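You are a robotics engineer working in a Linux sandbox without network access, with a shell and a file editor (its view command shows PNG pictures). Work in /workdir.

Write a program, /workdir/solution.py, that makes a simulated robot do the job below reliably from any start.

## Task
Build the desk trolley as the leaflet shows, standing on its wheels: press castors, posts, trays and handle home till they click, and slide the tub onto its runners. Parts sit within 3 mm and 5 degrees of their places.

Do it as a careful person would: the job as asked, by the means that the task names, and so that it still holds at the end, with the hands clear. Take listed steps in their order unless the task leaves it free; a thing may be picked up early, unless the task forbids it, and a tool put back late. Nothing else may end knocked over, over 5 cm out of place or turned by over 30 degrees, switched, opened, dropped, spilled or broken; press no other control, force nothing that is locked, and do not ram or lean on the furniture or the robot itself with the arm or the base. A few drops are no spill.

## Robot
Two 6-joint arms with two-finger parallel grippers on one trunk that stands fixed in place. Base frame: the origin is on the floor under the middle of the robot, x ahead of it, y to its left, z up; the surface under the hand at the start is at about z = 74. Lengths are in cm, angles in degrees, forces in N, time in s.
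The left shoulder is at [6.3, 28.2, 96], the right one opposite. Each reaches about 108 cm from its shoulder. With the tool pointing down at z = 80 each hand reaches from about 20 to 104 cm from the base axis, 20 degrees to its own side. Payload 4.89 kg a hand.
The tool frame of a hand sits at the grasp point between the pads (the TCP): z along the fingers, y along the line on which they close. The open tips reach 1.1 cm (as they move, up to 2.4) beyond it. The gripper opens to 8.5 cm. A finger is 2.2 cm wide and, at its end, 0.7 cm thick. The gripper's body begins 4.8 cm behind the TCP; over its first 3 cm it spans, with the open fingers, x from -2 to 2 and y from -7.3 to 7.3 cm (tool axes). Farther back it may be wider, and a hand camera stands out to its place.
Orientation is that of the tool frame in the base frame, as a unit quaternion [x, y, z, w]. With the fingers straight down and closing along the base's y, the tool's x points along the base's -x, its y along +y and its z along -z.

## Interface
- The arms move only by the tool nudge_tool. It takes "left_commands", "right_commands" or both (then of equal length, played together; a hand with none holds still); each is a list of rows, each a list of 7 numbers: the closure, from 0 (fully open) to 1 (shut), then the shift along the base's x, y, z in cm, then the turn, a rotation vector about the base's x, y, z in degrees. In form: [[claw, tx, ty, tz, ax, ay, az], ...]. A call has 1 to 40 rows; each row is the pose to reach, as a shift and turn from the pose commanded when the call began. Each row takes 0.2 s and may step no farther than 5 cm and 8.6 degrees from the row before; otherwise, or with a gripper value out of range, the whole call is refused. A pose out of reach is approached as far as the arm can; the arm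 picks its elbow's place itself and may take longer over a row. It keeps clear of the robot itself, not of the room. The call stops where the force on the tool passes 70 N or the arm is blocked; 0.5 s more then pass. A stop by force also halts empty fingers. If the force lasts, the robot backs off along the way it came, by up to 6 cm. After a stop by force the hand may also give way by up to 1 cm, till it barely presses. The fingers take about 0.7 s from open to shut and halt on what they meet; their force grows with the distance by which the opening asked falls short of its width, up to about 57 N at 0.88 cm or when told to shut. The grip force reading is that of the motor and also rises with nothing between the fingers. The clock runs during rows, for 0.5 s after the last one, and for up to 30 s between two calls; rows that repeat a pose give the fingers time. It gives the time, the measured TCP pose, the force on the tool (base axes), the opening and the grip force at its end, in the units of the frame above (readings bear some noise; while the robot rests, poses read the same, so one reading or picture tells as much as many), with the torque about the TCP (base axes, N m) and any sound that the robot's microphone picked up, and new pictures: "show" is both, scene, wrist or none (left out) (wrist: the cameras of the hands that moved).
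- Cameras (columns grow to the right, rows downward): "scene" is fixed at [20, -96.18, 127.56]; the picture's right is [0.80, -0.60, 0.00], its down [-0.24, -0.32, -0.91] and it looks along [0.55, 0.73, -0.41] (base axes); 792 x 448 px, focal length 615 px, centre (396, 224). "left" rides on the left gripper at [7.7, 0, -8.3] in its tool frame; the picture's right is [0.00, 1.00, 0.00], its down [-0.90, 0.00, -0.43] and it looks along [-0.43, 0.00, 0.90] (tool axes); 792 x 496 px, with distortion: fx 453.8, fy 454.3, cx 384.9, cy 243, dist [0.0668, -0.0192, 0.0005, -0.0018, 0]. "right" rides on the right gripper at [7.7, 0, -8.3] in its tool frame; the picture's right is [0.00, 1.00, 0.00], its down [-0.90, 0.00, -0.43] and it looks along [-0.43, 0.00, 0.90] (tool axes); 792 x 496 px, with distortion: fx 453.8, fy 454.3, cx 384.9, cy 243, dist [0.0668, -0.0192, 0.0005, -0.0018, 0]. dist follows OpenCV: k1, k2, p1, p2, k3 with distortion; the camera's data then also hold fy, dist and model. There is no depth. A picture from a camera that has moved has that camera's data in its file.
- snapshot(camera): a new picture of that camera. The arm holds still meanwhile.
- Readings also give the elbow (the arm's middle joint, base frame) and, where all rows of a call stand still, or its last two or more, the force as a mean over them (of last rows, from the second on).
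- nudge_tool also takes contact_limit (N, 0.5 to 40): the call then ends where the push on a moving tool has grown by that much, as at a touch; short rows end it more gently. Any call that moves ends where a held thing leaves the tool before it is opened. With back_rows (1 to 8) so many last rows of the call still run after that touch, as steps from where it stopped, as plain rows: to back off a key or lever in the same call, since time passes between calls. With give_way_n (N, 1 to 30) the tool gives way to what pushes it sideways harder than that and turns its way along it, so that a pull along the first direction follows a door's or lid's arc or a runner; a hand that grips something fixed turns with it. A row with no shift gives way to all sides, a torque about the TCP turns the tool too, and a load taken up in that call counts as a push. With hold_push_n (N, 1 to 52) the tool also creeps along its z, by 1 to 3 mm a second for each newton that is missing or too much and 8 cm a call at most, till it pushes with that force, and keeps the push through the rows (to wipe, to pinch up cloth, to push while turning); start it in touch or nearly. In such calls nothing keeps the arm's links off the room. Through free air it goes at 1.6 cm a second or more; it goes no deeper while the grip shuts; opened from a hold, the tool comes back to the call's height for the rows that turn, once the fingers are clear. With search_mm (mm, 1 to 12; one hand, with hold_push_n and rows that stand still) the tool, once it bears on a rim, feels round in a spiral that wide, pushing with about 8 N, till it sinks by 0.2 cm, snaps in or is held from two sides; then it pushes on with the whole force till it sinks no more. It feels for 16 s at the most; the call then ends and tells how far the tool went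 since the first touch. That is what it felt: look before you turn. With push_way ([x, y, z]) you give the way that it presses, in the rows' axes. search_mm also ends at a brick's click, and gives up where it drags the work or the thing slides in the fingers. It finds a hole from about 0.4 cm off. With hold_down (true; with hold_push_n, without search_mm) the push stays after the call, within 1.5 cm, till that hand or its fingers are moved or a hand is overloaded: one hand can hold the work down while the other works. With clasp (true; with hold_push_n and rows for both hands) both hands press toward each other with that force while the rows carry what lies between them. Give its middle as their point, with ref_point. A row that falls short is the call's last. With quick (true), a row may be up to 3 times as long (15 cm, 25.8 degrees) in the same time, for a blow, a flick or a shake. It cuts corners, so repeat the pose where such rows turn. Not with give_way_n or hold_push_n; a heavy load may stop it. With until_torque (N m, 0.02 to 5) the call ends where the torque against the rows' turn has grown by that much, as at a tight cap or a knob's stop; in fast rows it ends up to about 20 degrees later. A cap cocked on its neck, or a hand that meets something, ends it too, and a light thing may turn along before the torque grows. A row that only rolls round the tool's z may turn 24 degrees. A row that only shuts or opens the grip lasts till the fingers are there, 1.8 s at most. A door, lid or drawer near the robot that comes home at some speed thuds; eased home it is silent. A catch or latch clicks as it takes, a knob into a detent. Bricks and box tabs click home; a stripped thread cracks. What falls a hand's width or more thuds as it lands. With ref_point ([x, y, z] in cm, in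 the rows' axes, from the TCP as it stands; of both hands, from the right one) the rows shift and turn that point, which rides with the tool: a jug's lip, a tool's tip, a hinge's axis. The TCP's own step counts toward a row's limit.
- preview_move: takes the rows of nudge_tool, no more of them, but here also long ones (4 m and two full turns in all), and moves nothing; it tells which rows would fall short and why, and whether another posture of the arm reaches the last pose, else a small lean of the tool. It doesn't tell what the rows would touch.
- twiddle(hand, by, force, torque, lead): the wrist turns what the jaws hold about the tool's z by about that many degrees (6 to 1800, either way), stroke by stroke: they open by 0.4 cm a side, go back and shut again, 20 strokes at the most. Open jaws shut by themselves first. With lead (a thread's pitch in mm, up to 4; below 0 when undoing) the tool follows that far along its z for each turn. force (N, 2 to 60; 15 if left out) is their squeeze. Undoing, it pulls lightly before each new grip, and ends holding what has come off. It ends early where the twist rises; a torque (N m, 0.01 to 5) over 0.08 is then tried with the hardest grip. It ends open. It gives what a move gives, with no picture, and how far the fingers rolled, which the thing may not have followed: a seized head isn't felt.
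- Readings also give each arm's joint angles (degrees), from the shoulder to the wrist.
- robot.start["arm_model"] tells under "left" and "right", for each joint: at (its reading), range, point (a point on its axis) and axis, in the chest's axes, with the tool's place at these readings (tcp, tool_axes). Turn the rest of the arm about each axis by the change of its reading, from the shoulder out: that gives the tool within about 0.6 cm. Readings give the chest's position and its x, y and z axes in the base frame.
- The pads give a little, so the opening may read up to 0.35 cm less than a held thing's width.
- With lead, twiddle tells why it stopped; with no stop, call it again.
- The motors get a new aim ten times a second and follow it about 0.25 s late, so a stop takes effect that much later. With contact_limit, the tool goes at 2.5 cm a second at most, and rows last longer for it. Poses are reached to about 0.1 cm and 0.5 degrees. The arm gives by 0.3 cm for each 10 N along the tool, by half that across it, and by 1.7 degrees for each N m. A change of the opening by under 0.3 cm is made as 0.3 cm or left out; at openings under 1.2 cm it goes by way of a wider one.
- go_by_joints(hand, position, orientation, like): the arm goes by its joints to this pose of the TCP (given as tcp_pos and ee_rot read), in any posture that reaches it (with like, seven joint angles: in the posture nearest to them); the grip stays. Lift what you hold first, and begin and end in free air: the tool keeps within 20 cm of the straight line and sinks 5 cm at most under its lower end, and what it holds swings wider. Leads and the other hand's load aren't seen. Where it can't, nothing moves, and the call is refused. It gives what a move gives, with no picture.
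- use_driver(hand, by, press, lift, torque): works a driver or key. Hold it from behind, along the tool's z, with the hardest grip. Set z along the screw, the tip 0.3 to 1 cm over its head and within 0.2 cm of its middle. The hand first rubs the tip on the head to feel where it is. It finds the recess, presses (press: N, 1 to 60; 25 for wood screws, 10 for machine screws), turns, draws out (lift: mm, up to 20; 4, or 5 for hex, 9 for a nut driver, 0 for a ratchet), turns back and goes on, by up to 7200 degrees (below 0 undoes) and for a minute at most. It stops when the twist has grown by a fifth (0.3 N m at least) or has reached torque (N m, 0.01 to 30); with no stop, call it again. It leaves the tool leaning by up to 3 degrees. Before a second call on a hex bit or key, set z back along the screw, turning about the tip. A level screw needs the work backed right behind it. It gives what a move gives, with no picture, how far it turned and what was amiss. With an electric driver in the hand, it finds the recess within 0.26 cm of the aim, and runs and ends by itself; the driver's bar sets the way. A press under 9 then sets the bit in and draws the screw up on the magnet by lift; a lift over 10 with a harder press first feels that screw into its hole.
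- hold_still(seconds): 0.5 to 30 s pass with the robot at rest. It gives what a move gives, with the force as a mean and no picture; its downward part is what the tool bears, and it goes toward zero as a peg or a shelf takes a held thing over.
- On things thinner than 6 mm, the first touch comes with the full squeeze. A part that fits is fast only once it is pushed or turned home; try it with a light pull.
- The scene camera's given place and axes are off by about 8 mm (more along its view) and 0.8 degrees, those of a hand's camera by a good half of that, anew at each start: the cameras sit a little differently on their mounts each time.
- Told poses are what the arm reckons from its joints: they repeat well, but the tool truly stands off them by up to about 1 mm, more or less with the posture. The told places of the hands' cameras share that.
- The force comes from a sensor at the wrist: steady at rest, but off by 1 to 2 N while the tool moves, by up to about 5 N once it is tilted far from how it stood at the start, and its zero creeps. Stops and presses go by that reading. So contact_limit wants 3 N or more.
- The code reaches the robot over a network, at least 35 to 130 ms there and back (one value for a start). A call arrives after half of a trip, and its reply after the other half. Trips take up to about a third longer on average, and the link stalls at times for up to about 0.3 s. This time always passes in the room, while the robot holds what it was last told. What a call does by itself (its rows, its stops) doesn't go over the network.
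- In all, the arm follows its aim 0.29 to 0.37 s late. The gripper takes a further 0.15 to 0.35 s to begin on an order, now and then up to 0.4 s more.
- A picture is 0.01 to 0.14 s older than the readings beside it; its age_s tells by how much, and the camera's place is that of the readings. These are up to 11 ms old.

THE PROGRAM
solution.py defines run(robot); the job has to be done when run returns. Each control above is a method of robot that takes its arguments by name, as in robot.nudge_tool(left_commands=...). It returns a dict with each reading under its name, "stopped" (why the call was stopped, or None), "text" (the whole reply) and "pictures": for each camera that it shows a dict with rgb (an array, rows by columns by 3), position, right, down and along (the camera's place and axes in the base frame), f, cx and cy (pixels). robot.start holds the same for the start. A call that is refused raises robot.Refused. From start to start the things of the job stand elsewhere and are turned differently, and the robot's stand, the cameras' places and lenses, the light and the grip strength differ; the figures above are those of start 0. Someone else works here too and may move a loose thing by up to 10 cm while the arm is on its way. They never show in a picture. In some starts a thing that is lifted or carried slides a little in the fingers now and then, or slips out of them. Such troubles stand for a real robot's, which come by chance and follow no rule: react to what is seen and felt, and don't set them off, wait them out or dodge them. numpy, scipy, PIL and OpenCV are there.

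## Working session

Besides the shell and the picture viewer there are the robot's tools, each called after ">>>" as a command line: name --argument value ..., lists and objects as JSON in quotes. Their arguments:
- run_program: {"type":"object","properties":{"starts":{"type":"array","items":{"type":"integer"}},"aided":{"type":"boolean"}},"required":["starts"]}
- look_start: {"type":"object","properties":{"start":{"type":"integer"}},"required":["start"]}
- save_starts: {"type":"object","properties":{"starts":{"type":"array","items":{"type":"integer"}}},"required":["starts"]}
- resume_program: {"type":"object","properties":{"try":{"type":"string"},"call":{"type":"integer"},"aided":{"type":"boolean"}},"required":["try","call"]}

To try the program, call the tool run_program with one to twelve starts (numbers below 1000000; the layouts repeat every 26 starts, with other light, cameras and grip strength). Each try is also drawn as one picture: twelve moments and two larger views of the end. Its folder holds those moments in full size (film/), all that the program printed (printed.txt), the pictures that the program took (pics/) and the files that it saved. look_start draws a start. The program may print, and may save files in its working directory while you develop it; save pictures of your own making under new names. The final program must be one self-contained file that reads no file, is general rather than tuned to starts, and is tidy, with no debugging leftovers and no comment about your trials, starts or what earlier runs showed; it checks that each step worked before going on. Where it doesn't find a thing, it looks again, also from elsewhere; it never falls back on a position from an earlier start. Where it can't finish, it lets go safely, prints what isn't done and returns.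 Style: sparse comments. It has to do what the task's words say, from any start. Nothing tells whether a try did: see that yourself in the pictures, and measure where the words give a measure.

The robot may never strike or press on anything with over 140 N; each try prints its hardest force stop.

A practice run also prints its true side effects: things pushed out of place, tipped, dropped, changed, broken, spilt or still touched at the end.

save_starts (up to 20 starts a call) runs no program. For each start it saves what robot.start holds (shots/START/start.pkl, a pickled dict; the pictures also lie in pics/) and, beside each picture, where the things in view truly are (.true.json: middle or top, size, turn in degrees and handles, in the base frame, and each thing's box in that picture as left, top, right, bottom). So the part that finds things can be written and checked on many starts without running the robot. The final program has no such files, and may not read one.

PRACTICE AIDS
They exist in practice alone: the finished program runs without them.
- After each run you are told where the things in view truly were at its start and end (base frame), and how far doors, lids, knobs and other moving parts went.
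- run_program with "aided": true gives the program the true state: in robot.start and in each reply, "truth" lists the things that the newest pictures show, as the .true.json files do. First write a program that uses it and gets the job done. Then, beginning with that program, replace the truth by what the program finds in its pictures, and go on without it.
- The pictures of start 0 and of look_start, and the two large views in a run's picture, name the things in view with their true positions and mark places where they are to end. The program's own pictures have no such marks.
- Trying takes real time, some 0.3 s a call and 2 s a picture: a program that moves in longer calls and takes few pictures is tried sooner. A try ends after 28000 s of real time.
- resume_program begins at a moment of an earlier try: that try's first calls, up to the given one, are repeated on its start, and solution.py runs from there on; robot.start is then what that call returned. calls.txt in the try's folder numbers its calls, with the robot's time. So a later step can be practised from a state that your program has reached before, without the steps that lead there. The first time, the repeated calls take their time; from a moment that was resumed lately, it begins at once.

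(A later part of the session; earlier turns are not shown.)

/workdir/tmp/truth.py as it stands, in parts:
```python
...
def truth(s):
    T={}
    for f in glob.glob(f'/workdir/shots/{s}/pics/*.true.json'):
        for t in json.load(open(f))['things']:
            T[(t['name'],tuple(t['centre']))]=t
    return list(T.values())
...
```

```bash
cd /workdir; ls dev tmp runs | head -150; cat tmp/dv.py tmp/truth.py tmp/mont.py; cat dev/e19.py
```

```text
dev:
b.sh
e1.py
e10.py
e11.py
e11b.py
e12.py
e13.py
e14.py
e15.py
e16.py
e17.py
e18.py
e19.py
e2.py
e3.py
e4.py
e5.py
e6.py
e7.py
e8.py
e9.py
rec.py
s1.py
s2.py
xb.sh
xlib.py
xm.py

runs:
003_start10
004_start0
005_start0
006_start0
007_start0
008_start0
009_start0
010_start0
011_start0
012_start0
013_start0
014_start0
015_start0
016_start0
017_start0
018_start0
019_start0
020_start0
021_start0
022_start0
023_start0
024_start0
025_start0
026_start0
027_start0
028_start0
029_start0
030_start0
031_start1
031_start2
032_start0
032_start2
032_start3

tmp:
a.png
b.png
c.png
cal0.pkl
cal0.py
cal1.py
chroma.py
dv.py
left.png
m0.png
m1.py
m18.png
m2.py
m3.py
m4.py
m5.py
m9.png
mont.py
right.png
sv.py
t1.py
t2.py
t3.py
t4.py
t5.py
t6.py
t7.py
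truth.py
v0.py
v1.py
import sys,pickle,glob,json,os
sys.path.insert(0,'/workdir/tmp')
from mont import mont
def load_src(names,g):
    for n in names:
        f=glob.glob(f'/workdir/src/{n}_*.py')[0]
        exec(compile(open(f).read(),f,'exec'),g)
import numpy as np, cv2
np.set_printoptions(precision=3,suppress=True,linewidth=160)
def overlay(v,items,k=1,step=0.15,around=None,size=120,flip=False,color=(0,0,255)):
    im=cv2.resize(np.clip(v.image[...,::-1]*1.15,0,255).astype(np.uint8),None,fx=k,fy=k,interpolation=cv2.INTER_CUBIC)
    for sh,T in items:
        Ti=np.linalg.inv(T)
        P,_,_=sh.edges(Ti[:3,:3]@v.eye+Ti[:3,3],step)
        for u in v.project(P@T[:3,:3].T+T[:3,3]):
            x,y=int(round((u[0]+.5)*k-.5)),int(round((u[1]+.5)*k-.5))
            if 0<=x<im.shape[1] and 0<=y<im.shape[0]: im[y:y+1+(k>2),x:x+1+(k>2)]=color
    if around is not None:
        c=v.project(np.array([around],float))[0]*k
        im=cv2.getRectSubPix(im,(int(size*k),int(size*k)),(round(c[0])-.5,round(c[1])-.5))
    return im[::-1,::-1].copy() if flip else im
PAL=np.array([(0,128,0),(255,120,0),(150,255,255),(0,80,200),(0,0,0),(200,200,200)],np.uint8)
def fit_dims(G,make,p0,views,Ts,its=6,reach=2,fixed=(),others=()):
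    """fit shape parameters by finite differences of edge positions"""
    p=dict(p0); keys=[k for k in p if k not in fixed]
    for it in range(its):
        JJ=[];rr=[];ww=[]
        sh=make(**p)
        alt=[make(**{**p,k:p[k]+0.01}) for k in keys]
        from scipy.spatial import cKDTree
        for v in views:
          for T in Ts:
            P,n,t,w,s=G['match_edges'](v,sh,T,reach,None,others)
            if len(P)==0: continue
            uv=v.project(G['apply'](T,P)); miss=t-(uv*n).sum(1)
            eye=G['apply'](G['inv'](T),v.eye); J=[]
            for a in alt:
                P2,al,_=a.edges(eye,0.03)
                d,i=cKDTree(P2).query(P)
                Q=P2[i]+al[i]*((P-P2[i])*al[i]).sum(1)[:,None]
                j=((v.project(G['apply'](T,Q))-uv)*n).sum(1)/0.01
                J.append(np.where(d<0.04,j,0))
            JJ.append(np.array(J).T); rr.append(miss); ww.append(w*s/(1+(miss/(reach/2.5))**2)**2)
        J,r,w=np.vstack(JJ),np.concatenate(rr),np.concatenate(ww)
        x=np.linalg.solve(J.T@(J*w[:,None])+np.eye(len(keys))*300,J.T@(w*r))
        for k,d in zip(keys,x): p[k]+=d
    return p
import json,glob,pickle
def truth(s):
    T={}
    for f in glob.glob(f'/workdir/shots/{s}/pics/*.true.json'):
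        for t in json.load(open(f))['things']:
            T[(t['name'],tuple(t['centre']))]=t
    return list(T.values())
if __name__=='__main__':
  for s in range(32):
    d=pickle.load(open(f'/workdir/shots/{s}/start.pkl','rb'))
    print('==',s,d['left_tcp_pos'],d['right_tcp_pos'],d['chest position'],d['chest axes'][0], d['pictures']['scene']['position'], d['pictures']['left']['f'])
    T=truth(s)
    o=''
    for n in ['base','shelf','top','tub','handle','castor']:
        for t in T:
            if n in t['name']: o+=f" {n}:{t['centre']},{t['yaw']:.0f},{t['tilt']};"
    print(o)
    P=[t for t in T if 'post' in t['name']]
    if P: print('  posts',len(P),P[0]['centre'],P[0]['yaw'], set(t['name'] for t in T)-{'desk trolley base','desk trolley shelf','desk trolley top','small hanging tub','small push handle','small castor','short post'})
import sys,cv2,numpy as np
def mont(files,cols,out,scale=1.0,labels=None):
    ims=[cv2.imread(f) if isinstance(f,str) else f for f in files]
    h=max(i.shape[0] for i in ims);w=max(i.shape[1] for i in ims)
    rows=(len(ims)+cols-1)//cols
    M=np.zeros((rows*h,cols*w,3),np.uint8)
    for k,i in enumerate(ims):
        i=i.copy()
        if labels: cv2.putText(i,str(labels[k]),(5,25),0,0.8,(0,0,255),2)
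        M[k//cols*h:k//cols*h+i.shape[0],k%cols*w:k%cols*w+i.shape[1]]=i
    if scale!=1: M=cv2.resize(M,None,fx=scale,fy=scale,interpolation=cv2.INTER_AREA if scale<1 else cv2.INTER_CUBIC)
    cv2.imwrite(out,M)
def run(robot):
    x=boot(robot); h='right'; o='left'
    S=flat(71.5,-11.8,99.33,-89)
    x.move(h,[60,-35,112],DOWN)
    U=flat(68.12,-46.72,74,-90.6)
    G=pose(U[:3,:3]@rz(180)@DOWN,apply(U,(0,-5.87,3.6+0.5)))
    go(x,h,shifted(G,[0,0,10]),g=claw(3)); go(x,h,G,step=2,hold=1,contact_limit=6); f0=F(x,h); x.move(h,g=1,hold=5); print('tub',x.last[h+'_grip_width'],F(x,h)-f0)
    held=inv(tool(x,h))@U
    go(x,h,shifted(G,[0,0,10])); go(x,h,shifted(G,[-14,0,22]))
    def at(y,dz=0): return S@pose(None,(0,y,-0.375-3.6+dz))
    go(x,h,at(-16)@inv(held),hold=1)
    x.aim(o,apply(S,(0,-9,-1)),28,-65,65); v=look(x,o,'u_side'); v.screens=hand_screen(x,h)+hand_screen(x,o)
    f=Fit(m_tub(),tool(x,h)@held,[.2,.2,.2,3,3,2],pivot=(0,-6,3.6)); g=Fit(m_shelf(),S,[.3,.3,.001,.01,.01,2]); adjust([v],[f,g],NEAR)
    print('other',turn_vector((inv(held)@inv(tool(x,h))@f.T)[:3,:3]),f.score,P4(g.T),g.score)
    held=inv(tool(x,h))@f.T; S=g.T
    R=S[:3,:3]@rz(90)@ry(-10)@DOWN; K=pose(R,apply(S,(-10.02,0,1.4))-R[:,2]*1.7)
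    x.move(o,x.p[o]+[-3,3,6]); go(x,o,shifted(K,[0,0,6]),g=claw(3)); go(x,o,K,step=2,hold=1,contact_limit=5); x.move(o,g=1,hold=5); print(x.last[o+'_grip_width'],F(x,o))
    go(x,h,at(-13.5)@inv(held),hold=1); f0=F(x,h); g0=F(x,o)
    vs=[look(x,k,'u_mouth_'+k) for k in HANDS]
    for v in vs: v.screens=hand_screen(x,h)+hand_screen(x,o)
    f=Fit(m_tub(),tool(x,h)@held,[.1,.1,.05,.3,.3,1],pivot=(0,-6,3.6)); g=Fit(m_shelf(),S,[.3,.3,.001,.01,.01,2]); adjust(vs,[f,g],NEAR)
    print(P4(f.T),f.score,P4(g.T),g.score); r=robot.snapshot(camera='scene'); print(tr(r,'tub'),tr(r,'top'))
    held=inv(tool(x,h))@f.T; S=g.T
    for y in (-13.2,-12.5,-12,-11.5,-9,-7,-5.3):
        go(x,h,at(y)@inv(held),hold=1,step=1,contact_limit=5); print(y,F(x,h)-f0,F(x,o)-g0)
    go(x,h,at(-5.3,-0.35)@inv(held),hold=1); print(F(x,h)-f0); look(x,o,'u_half'); r=robot.snapshot(camera='scene'); print(tr(r,'tub'),tr(r,'top'))
    x.move(h,g=claw(1.8),hold=4); x.move(h,x.p[h]+[0,0,5]); r=robot.snapshot(camera='scene'); print(tr(r,'tub'),tr(r,'top'))
    R=S[:3,:3]@rz(90)@ry(-40)@DOWN
    def tip(y): return pose(R,apply(S,(0,y-5.7,-0.75-1.8))+R[:,0]*1.1-R[:,2]*2.1)
    go(x,h,shifted(tip(-9),[0,0,8]),g=claw(4.5)); go(x,h,tip(-7),hold=1); f0=F(x,h); look(x,h,'u_push0')
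    for y in (-5,-3,-1,0):
        go(x,h,tip(y),step=0.5,hold=1,contact_limit=6); r=robot.snapshot(camera='scene'); print(y,F(x,h)-f0,tr(r,'tub'),tr(r,'top'))
    go(x,h,tip(-4)); look(x,h,'u_end'); go(x,h,shifted(tip(-8),[0,0,8]))
    x.move(o,g=claw(3),hold=4); go(x,o,shifted(K,[0,0,6]))
    x.move(o,[55,15,112]); x.aim(o,apply(S,(0,0,-2)),28,-50,75); look(x,o,'u_end2'); r=robot.snapshot(camera='scene'); print(tr(r,'tub'),tr(r,'top'))
```

View /workdir/start0/pics/000_scene.png

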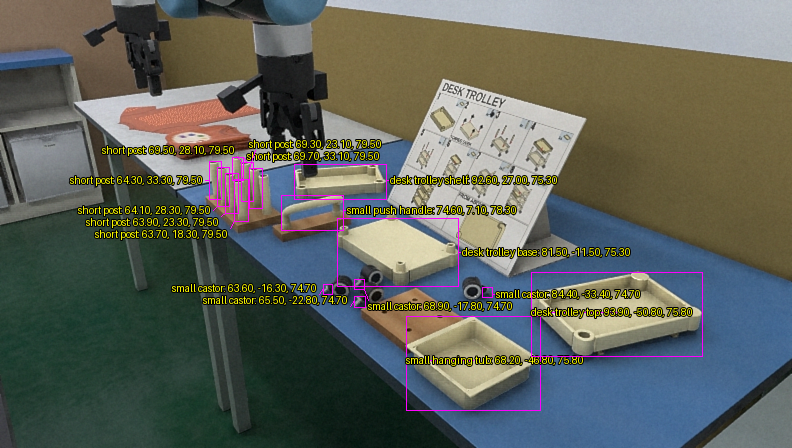

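```bash
cd /workdir; for k in 7 8 9 10 12 17; do echo "#### e$k"; cat dev/e$k.py; done | cut -c1-260
```

```text
#### e7
def run(robot):
    x=boot(robot); h='right'
    B=np.array([81.45,-11.48])
    c,yaw=[65.45,-22.8,74.7],-5; d,psi=(-5.7,-9.2),-135
    ax=apply(CT(c,yaw),AX); G=pose(rz(yaw)@DOWN,ax+[0,0.15,1.5])
    go(x,h,shifted(G,[0,0,6]),g=claw(3.4)); look(x,h,'c4')
    go(x,h,G,step=2,hold=1,contact_limit=6); x.move(h,g=1,hold=5); print('grip',x.last[h+'_grip_width']); go(x,h,shifted(G,[0,0,12]))
    hole=np.array([B[0]+d[0],B[1]+d[1],77.92]); R=rz(psi)@DOWN; u=rz(psi)@[1,0,0]; o3=-1.5*R[:,2]
    x.move(h,hole+[0,0,10]+o3,R)
    for du,dz in ((-.15,0.4),(-.15,-0.2),(.885,-0.4),(.885,-1.0),(.885,-1.7),(.885,-2.3),(.885,-2.9)):
        x.move(h,hole+u*du+[0,0,3.44+dz]+o3,R,hold=1); print(dz,F(x,h),heard(x))
        if heard(x): break
    x.move(h,tool(x,h)[:3,3]); x.move(h,g=claw(4.5),hold=4); x.move(h,x.p[h]+[0,0,10])
    x.move(h,[62,-11,100],DOWN); v=look(x,h,'edge')
    col=v.label[:,385]; rows=np.nonzero(col==BLUE)[0]; print('edge',v.on_plane([(385,rows.min())],74))
    x.move(h,[81.45,-11.5,90],rz(90)@DOWN,g=claw(6),hold=3)
    tip=2.35-5.7*(1-np.sqrt(1-((3-0.55)/5.7)**2))
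    x.move(h,[81.45,-11.5,76.6+tip+1],hold=1); f0=F(x,h)
    x.move(h,[81.45,-11.5,76.6+tip-0.4],hold=1); print(F(x,h)-f0,tool(x,h)[:3,3])
    x.move(h,x.p[h]+[-12,0,0],step=1,hold=1); print(F(x,h)-f0,tool(x,h)[:3,3],tr(robot.snapshot(camera='scene'),'base'))
#### e8
def show(robot,tag):
    r=robot.snapshot(camera='scene'); print(tag,tr(r,'base'),[t for t in tr(r,'post') if t[0][2]>81],[t for t in tr(r,'shelf') if t[0][2]>77])
    cv2.imwrite(tag+'.png',r['pictures']['scene']['rgb'][...,::-1]); return r
def run(robot):
    x=boot(robot); h='right'
    x.move(h,x.p[h]+[-7.3,0,-0.45],step=1,hold=1); x.move(h,x.p[h]+[0,0,14]); x.move(h,[55,-40,100],DOWN); h='left'; r=show(robot,'dragged')
    b=np.array(tr(r,'base')[0][0]); wall=b[0]-6.85
    R0=ry(-90)@DOWN@rz(90); R1=ry(-90)@DOWN@rz(-90)
    print(ik(h,[wall,b[1],75.3],R0),ik(h,[wall,b[1],75.3],R1))
    x.move(h,[52,b[1],98],R0,g=claw(5)); x.move(h,[49,b[1],90]); x.move(h,[50,b[1],75.3]); x.move(h,[wall+0.3,b[1],75.3],step=2,hold=1,contact_limit=6); f0=F(x,h); look(x,h,'f_at')
    x.move(h,g=1,hold=6); print('clamp',x.last[h+'_grip_width'],F(x,h)-f0); show(robot,'clamped')
    if not 2.2<x.last[h+'_grip_width']<2.9: return
    x.move(h,x.p[h]+[-2,0,18]); print('lift',F(x,h)-f0); show(robot,'lifted'); look(x,h,'f_lift')
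    x.move(h,R=ry(-90)@DOWN); show(robot,'half'); x.move(h,R=R1); show(robot,'rolled'); look(x,h,'f_rolled')
    x.move(h,[65,b[1],84],hold=1); f0=F(x,h); show(robot,'over')
    for z in (81.2,80.9,80.6,80.4,80.2):
        x.move(h,[65,b[1],z],hold=1); print(z,F(x,h)-f0,tool(x,h)[:3,3],x.last[h+'_torque'])
    x.move(h,[65,b[1],80.45],hold=1); show(robot,'down')
    x.move(h,g=claw(4),hold=5); show(robot,'free'); x.move(h,x.p[h]+[-8,0,0]); show(robot,'away'); robot.hold_still(seconds=3); show(robot,'later')
    x.move(h,x.p[h]+[-4,0,18]); x.move(h,[52,20,102],DOWN)
#### e9
def run(robot):
    x=boot(robot); h='left'
    S=flat(71.5,-11.2,79.1,91)
    x.aim(h,[71.5,-11.2,80],30,-35,25); S=see_tray(x,h,S,'b0')
    posts=[(63.65,18.3),(69.05,18.1),(63.85,23.3),(69.25,23.1)]
    for n,(p,c) in enumerate(zip(posts,[(-9.2,-5.7),(-9.2,5.7),(9.2,-5.7),(9.2,5.7)])):
        R=put_post(x,h,np.array([*p,84.3]),S,c,'q%d'%n)
        S2=see_tray(x,h,S,'q%d'%n)
        hole=apply(S,(c[0],c[1],2.6)); f0=F(x,h)
        press(x,h,pose(R,hole+[0,0,8.5]),(0.3,0.9,1.3,1.8,2.2,2.6,3.0,3.4),f0)
        x.move(h,tool(x,h)[:3,3]); x.move(h,g=claw(4),hold=4); x.move(h,x.p[h]+[0,0,5]); x.aim(h,[71.5,-11.2,80],34,-35,25)
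        S=see_tray(x,h,S,'b%d'%(n+1)); show(robot,'s%d'%n)
#### e10
def run(robot):
    x=boot(robot); h='left'
    S=flat(71.58,-11.66,79.1,90.9)
    H=flat(92.59,26.9,74,-25.82)
    x.move(h,[70,10,108],DOWN,g=claw(3))
    G=pose(H[:3,:3]@DOWN,apply(H,(0,-6.53,3.1)))
    go(x,h,shifted(G,[0,0,10])); H=see_tray(x,h,H,'h0',spread=(.5,.5,.001,.01,.01,3)); G=pose(H[:3,:3]@DOWN,apply(H,(0,-6.53,3.1)))
    go(x,h,G,step=2,hold=1); x.move(h,g=1,hold=5); print(x.last[h+'_grip_width']); held=inv(tool(x,h))@H
    go(x,h,shifted(G,[0,0,24]))
    H2=see_tray(x,h,tool(x,h)@held,'h1',spread=(.2,.2,.2,1,1,1),plan=FINE); print(inv(held)@inv(tool(x,h))@H2)
    goal=S@flat(0,0,11.1,180)
    x.move(h,[70,10,104]); go(x,h,shifted(goal,[0,0,4])@inv(held)); go(x,h,shifted(goal,[0,0,1])@inv(held),hold=1); f0=F(x,h); look(x,h,'h2'); show(robot,'sh0')
    for dz in (0,0.3,0.6,0.9,1.2,1.5,1.8,2.1,2.5,2.9,3.3):
        T=shifted(goal,[0,0,-dz])@inv(held); go(x,h,T,hold=1); f=F(x,h)-f0
        print(dz,tool(x,h)[:3,3]-(goal@inv(held))[:3,3],f,x.last[h+'_torque'],heard(x),apart(tool(x,h),T)[1].round(1))
        if f[2]>40: break
    show(robot,'sh1')
    x.move(h,tool(x,h)[:3,3]); x.move(h,g=claw(3),hold=4); x.move(h,x.p[h]+[0,0,8]); r=show(robot,'sh2')
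    x.aim('right',[71,-11,90],28,10,75); look(x,'right','sh_side'); x.move('right',[55,-40,100],DOWN)
#### e12
def run(robot):
    x=boot(robot); h='left'
    S=flat(71.9,-11.8,89.2,91)
    x.move(h,x.p[h]+[0,0,8],g=0)
    x.aim(h,[71.5,-11.2,90],28,-35,35); S=see_tray(x,h,S,'b0',spread=(.5,.5,.001,.01,.01,3))
    posts=[(64.1,28.3),(69.5,28.1),(64.3,33.3),(69.7,33.1)]
    for n,(p,c) in enumerate(zip(posts,[(-9.2,-5.7),(-9.2,5.7),(9.2,-5.7),(9.2,5.7)])):
        x.move(h,[62,10,108])
        R=put_post(x,h,np.array([*p,84.3]),S,c,'q%d'%n,lean=35)
        S2=see_tray(x,h,S,'q%d'%n,spread=(.5,.5,.001,.01,.01,3))
        hole=apply(S,(c[0],c[1],2.6)); f0=F(x,h)
        press(x,h,pose(R,hole+[0,0,8.5]),(0.3,0.9,1.3,1.8,2.2,2.6,3.0,3.4),f0)
        x.move(h,tool(x,h)[:3,3]); x.move(h,g=claw(4),hold=4); x.move(h,x.p[h]+[0,0,5]); x.aim(h,[71.5,-11.2,90],32,-35,35)
        S=see_tray(x,h,S,'b%d'%(n+1),spread=(.5,.5,.001,.01,.01,3))
    show(robot,'s')
    x.move(h,[55,30,108],DOWN)
    h='right'
    H=flat(93.85,-50.8,75.1,162)
    G=pose(rz(-18)@DOWN,apply(H,(3,6.53,3.1)))
    go(x,h,shifted(G,[0,0,10]),g=claw(3)); H=see_tray(x,h,H,'t0',spread=(.5,.5,.001,.01,.01,3))
    G=pose(H[:3,:3]@rz(180)@DOWN,apply(H,(3,6.53,3.1)))
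    go(x,h,G,step=2,hold=1); x.move(h,g=1,hold=5); print(x.last[h+'_grip_width']); held=inv(tool(x,h))@H
    go(x,h,shifted(G,[-15,5,32]))
    H2=see_tray(x,h,tool(x,h)@held,'t1',spread=(.2,.2,.2,1,1,1),plan=FINE); print((inv(held)@inv(tool(x,h))@H2)[:3])
    goal=S@flat(0,0,11.1,180); print(P4(goal),ok(h,(goal@inv(held))[:3,3]+[0,0,4],(goal@inv(held))[:3,:3]))
    go(x,h,shifted(goal,[0,0,4])@inv(held)); go(x,h,shifted(goal,[0,0,1])@inv(held),hold=1); f0=F(x,h); look(x,h,'t2'); show(robot,'tp0')
    for dz in (0,0.3,0.6,0.9,1.2,1.5):
        T=shifted(goal,[0,0,-dz])@inv(held); go(x,h,T,hold=1); f=F(x,h)-f0
        print(dz,tool(x,h)[:3,3]-(goal@inv(held))[:3,3],f,heard(x))
        if f[2]>8: break
    x.move(h,tool(x,h)[:3,3]); x.move(h,g=claw(3),hold=4); x.move(h,x.p[h]+[0,0,5]); x.move(h,g=1,hold=4)
    R=rz(25)@ry(-10)@DOWN; T=pose(R,apply(goal,(0,0,-0.9+0.55))-R[:,2]*2.35)
    go(x,h,shifted(T,[0,0,5])); go(x,h,shifted(T,[0,0,1]),hold=1); f0=F(x,h)
    press(x,h,T,(0,0.6,1.2,1.6,2.0,2.4,2.8,3.2,3.5,3.8),f0,limit=57)
    go(x,h,shifted(T,[-3,-3,6])); show(robot,'tp1')
#### e17
def run(robot):
    x=boot(robot); h='right'; o='left'
    S=flat(71.5,-11.9,99.33,-89)
    x.aim(o,[71,-12,100],28,-40,45); S=see_tray(x,o,S,'b0',spread=(.5,.5,.001,.01,.01,3))
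    R=S[:3,:3]@rz(90)@ry(-10)@DOWN; K=pose(R,apply(S,(-10.02,0,1.4))-R[:,2]*1.7)
    go(x,o,shifted(K,[0,0,6]),g=claw(3)); go(x,o,K,step=2,hold=1,contact_limit=5); x.move(o,g=1,hold=5); print(x.last[o+'_grip_width'],F(x,o))
    H=S@pose(None,(9.2,0,2.7)); bar=apply(H,(2.37,0,4.71))
    R=S[:3,:3]@rz(90)@ry(-10)@DOWN; G=pose(R,bar-R[:,2]*1.0)
    go(x,h,shifted(G,[0,0,4]),g=claw(3.4)); go(x,h,G,step=2,hold=1,contact_limit=5); f0=F(x,h); g0=F(x,o); x.move(h,g=1,hold=5); print('w',x.last[h+'_grip_width'],F(x,h)-f0)
    u=S[:3,0]; k0=tool(x,o)[:3,3]; p0=tool(x,h)[:3,3]; lat=0; fz=0
    for dz in (0.3,0.6,0.9,1.2,1.5,1.8,2.1,2.4,2.7,3.0):
        lat=0.3*dz
        go(x,h,shifted(G,np.array([0,0,-dz])-u*lat),hold=1); f=F(x,h)-f0; s=heard(x)
        r=robot.snapshot(camera='scene') if dz in (.9,1.5,2.1,2.7) or s else dict(truth=[])
        print(dz,tool(x,h)[:3,3]-p0,tool(x,o)[:3,3]-k0,f,F(x,o)-g0,s,tr(r,'base'),tr(r,'handle'))
        if f[2]>45 or s: break
    go(x,h,G); x.move(h,g=claw(3.4),hold=4); go(x,h,shifted(G,[0,0,6])); x.move(o,g=claw(3),hold=4); go(x,o,shifted(K,[0,0,6])); x.move(o,[55,25,110],DOWN); r=robot.snapshot(camera='scene'); print(tr(r,'top'),tr(r,'handle'))
```

```bash
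cd /workdir; cd tmp; python3 - <<'E'
from truth import truth
for s in range(0,27):
    T=truth(s)
    if not T: print(s,'none'); continue
    o=f'{s}:'
    for n,k in [('base','B'),('shelf','S'),('top','T'),('tub','U'),('handle','H'),('castor','c')]:
        for t in T:
            if n in t['name']:
                c=t['centre']
                o+=f" {k}({c[0]:.0f},{c[1]:.0f}"+(f",z{c[2]:.1f},y{t['yaw']:.0f},t{t['tilt']:.0f}" if k in 'H' else f",y{t['yaw']:.0f}" if k in 'STU' else (f",z{c[2]:.1f},t{t['tilt']:.0f}" if abs(t['tilt']-52)>2 or c[2]>75 else '') if k=='c' else '')+")"
    P=[t for t in T if 'post' in t['name']]
    if P: o+=" P(%.0f,%.0f)"%tuple(sum(p['centre'][i] for p in P)/len(P) for i in (0,1))
    print(o)
E
```

```text
0: B(82,-12) S(93,27,y-26) T(94,-51,y162) U(68,-47,y-91) H(75,7,z78.3,y-94,t2) c(66,-23) c(69,-18) c(84,-33) c(64,-16) P(66,27)
1: B(86,-12) S(96,32,y-105) T(98,-44,y-81) U(79,-61,y1) H(99,-0,z75.7,y176,t131) c(74,-17) c(83,-43) c(71,-10) P(76,25)
2: B(86,-22) S(93,22,y-101) T(95,-53,y90) U(74,-61,y111) H(80,-4,z76.0,y110,t53) c(86,-46) c(73,-16) c(69,-32) P(73,13)
3: B(82,-6) S(91,34,y-139) T(92,-41,y-17) U(70,-50,y84) H(95,1,z75.7,y163,t131) c(64,-6) c(69,-18) c(94,-25) P(68,31)
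4: B(76,-2) S(84,32,y38) T(87,-34,y-92) U(69,-39,y93) H(66,14,z78.3,y-90,t2) c(59,5) c(76,-19) c(92,-8) c(58,-5) P(62,33)
5 none
6: B(86,-6) S(96,29,y-27) T(101,-42,y-68) U(81,-48,y-99) H(67,-8,z75.7,y176,t131) c(88,-32) c(68,2) c(70,-40) P(74,26)
7: B(82,-6) S(99,22,y-5) T(89,-40,y-86) U(70,-48,y65) H(82,15,z75.9,y-168,t100) c(66,-1) c(69,4,z74.6,t67) c(78,-24) c(93,-7,z75.3,t90) P(67,29)
8: B(86,-22) S(98,18,y7) T(102,-54,y-14) U(78,-66,y176) H(78,-6,z78.3,y-89,t2) c(90,-37) c(68,-29) c(83,-35) c(76,-55) P(72,11)
9: B(76,-6) S(83,30,y108) T(86,-37,y-106) U(66,-46,y-122) H(62,6,z76.0,y18,t98) c(86,-22,z75.3,t90) c(57,-27) c(65,-8) P(64,28)
10: B(86,-6) S(101,36,y-42) T(108,-41,y-175) U(82,-48,y-90) H(88,10,z78.3,y-106,t2) c(87,-26) c(70,-3) c(91,-21,z74.6,t67) P(73,31)
11: B(86,-6) S(97,28,y-102) T(105,-42,y-150) U(81,-47,y-81) H(68,5,z75.4,y-130,t123) c(73,-17) c(76,-6) P(77,31)
12: B(82,-6) S(90,19,y-86) T(98,-36,y77) U(75,-45,y-126) H(71,9,z78.3,y-89,t2) c(65,-16) c(84,-26) c(69,-12) c(69,0) P(74,27)
13: B(86,-16) S(93,20,y93) T(94,-55,y88) U(74,-53,y-91) H(82,-1,z78.3,y-89,t2) c(84,-32) c(69,-23) c(72,-63) c(88,-32) P(76,17)
14: B(86,-16) S(102,19,y-37) T(94,-40,y96) U(87,-61,y-91) H(101,-16,z75.7,y3,t131) c(76,-23,z74.6,t65) c(73,-17) c(71,-8) c(74,-47,z74.6,t65) P(73,19)
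15: B(82,-12) S(96,29,y53) T(92,-50,y-16) U(70,-53,y-83) H(64,5,z75.7,y-163,t131) c(93,-16) c(91,-26) c(66,-10) c(69,-22,z74.6,t67) P(70,28)
16: B(82,-12) S(95,29,y22) T(91,-46,y112) U(71,-52,y-101) H(78,5,z78.3,y-86,t2) c(70,-16) c(69,-5) c(62,-38) c(99,-13) P(72,24)
17: B(86,-2) S(98,36,y68) T(95,-30,y-22) U(74,-51,y-167) H(102,10,z75.7,y-22,t131) c(76,-4) c(78,-34) c(65,-23,z74.6,t67) c(70,0) P(73,36)
18: B(82,-12) S(93,25,y-149) T(92,-50,y79) U(73,-50,y-88) H(97,-11,z75.7,y-163,t131) c(79,-34) c(66,-13) c(64,-6) c(68,-21) P(68,21)
19: B(82,-12) S(98,23,y90) T(88,-46,y93) U(69,-58,y13) H(84,4,z75.7,y-92,t131) c(71,-46,z74.6,t67) c(63,-43) c(86,-32) c(69,-20) P(70,21)
20: B(76,-12) S(92,32,y-159) T(89,-51,y-13) U(66,-52,y91) H(86,12,z75.7,y-56,t131) c(60,-41) c(66,-13) c(60,-16) c(69,-41) P(63,21)
21: B(86,-22) S(92,15,y-92) T(102,-51,y-64) U(79,-57,y92) H(86,-6,z75.9,y96,t51) c(84,-44) c(88,-40) c(69,-20) P(77,13)
22: B(76,-16) S(86,22,y117) T(92,-54,y83) U(66,-62,y-152) H(76,-1,z78.3,y-86,t2) c(63,-23) c(61,-28) c(57,-48) c(58,-1) P(65,22)
23: B(86,-22) S(98,17,y77) T(109,-50,y-89) U(89,-68,y-9) H(101,-16,z75.7,y-151,t131) c(93,-48) c(89,-37) c(71,-23) c(98,-36) P(79,11)
24: B(76,-2) S(90,28,y134) T(85,-31,y-93) U(65,-47,y-174) H(68,19,z78.3,y-87,t2) c(66,-5) c(59,-4) c(71,-32,z74.6,t65) c(63,-11) P(64,37)
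25: B(86,-16) S(99,18,y-177) T(100,-54,y-50) U(77,-54,y10) H(72,-8,z75.7,y45,t131) c(71,-21) c(98,-11) c(67,-25) c(97,-31) P(78,23)
26: B(82,-12) S(93,27,y-26) T(94,-51,y162) U(68,-47,y-91) H(75,7,z78.3,y-94,t2) c(66,-23) c(69,-18) c(64,-16) P(67,26)
```

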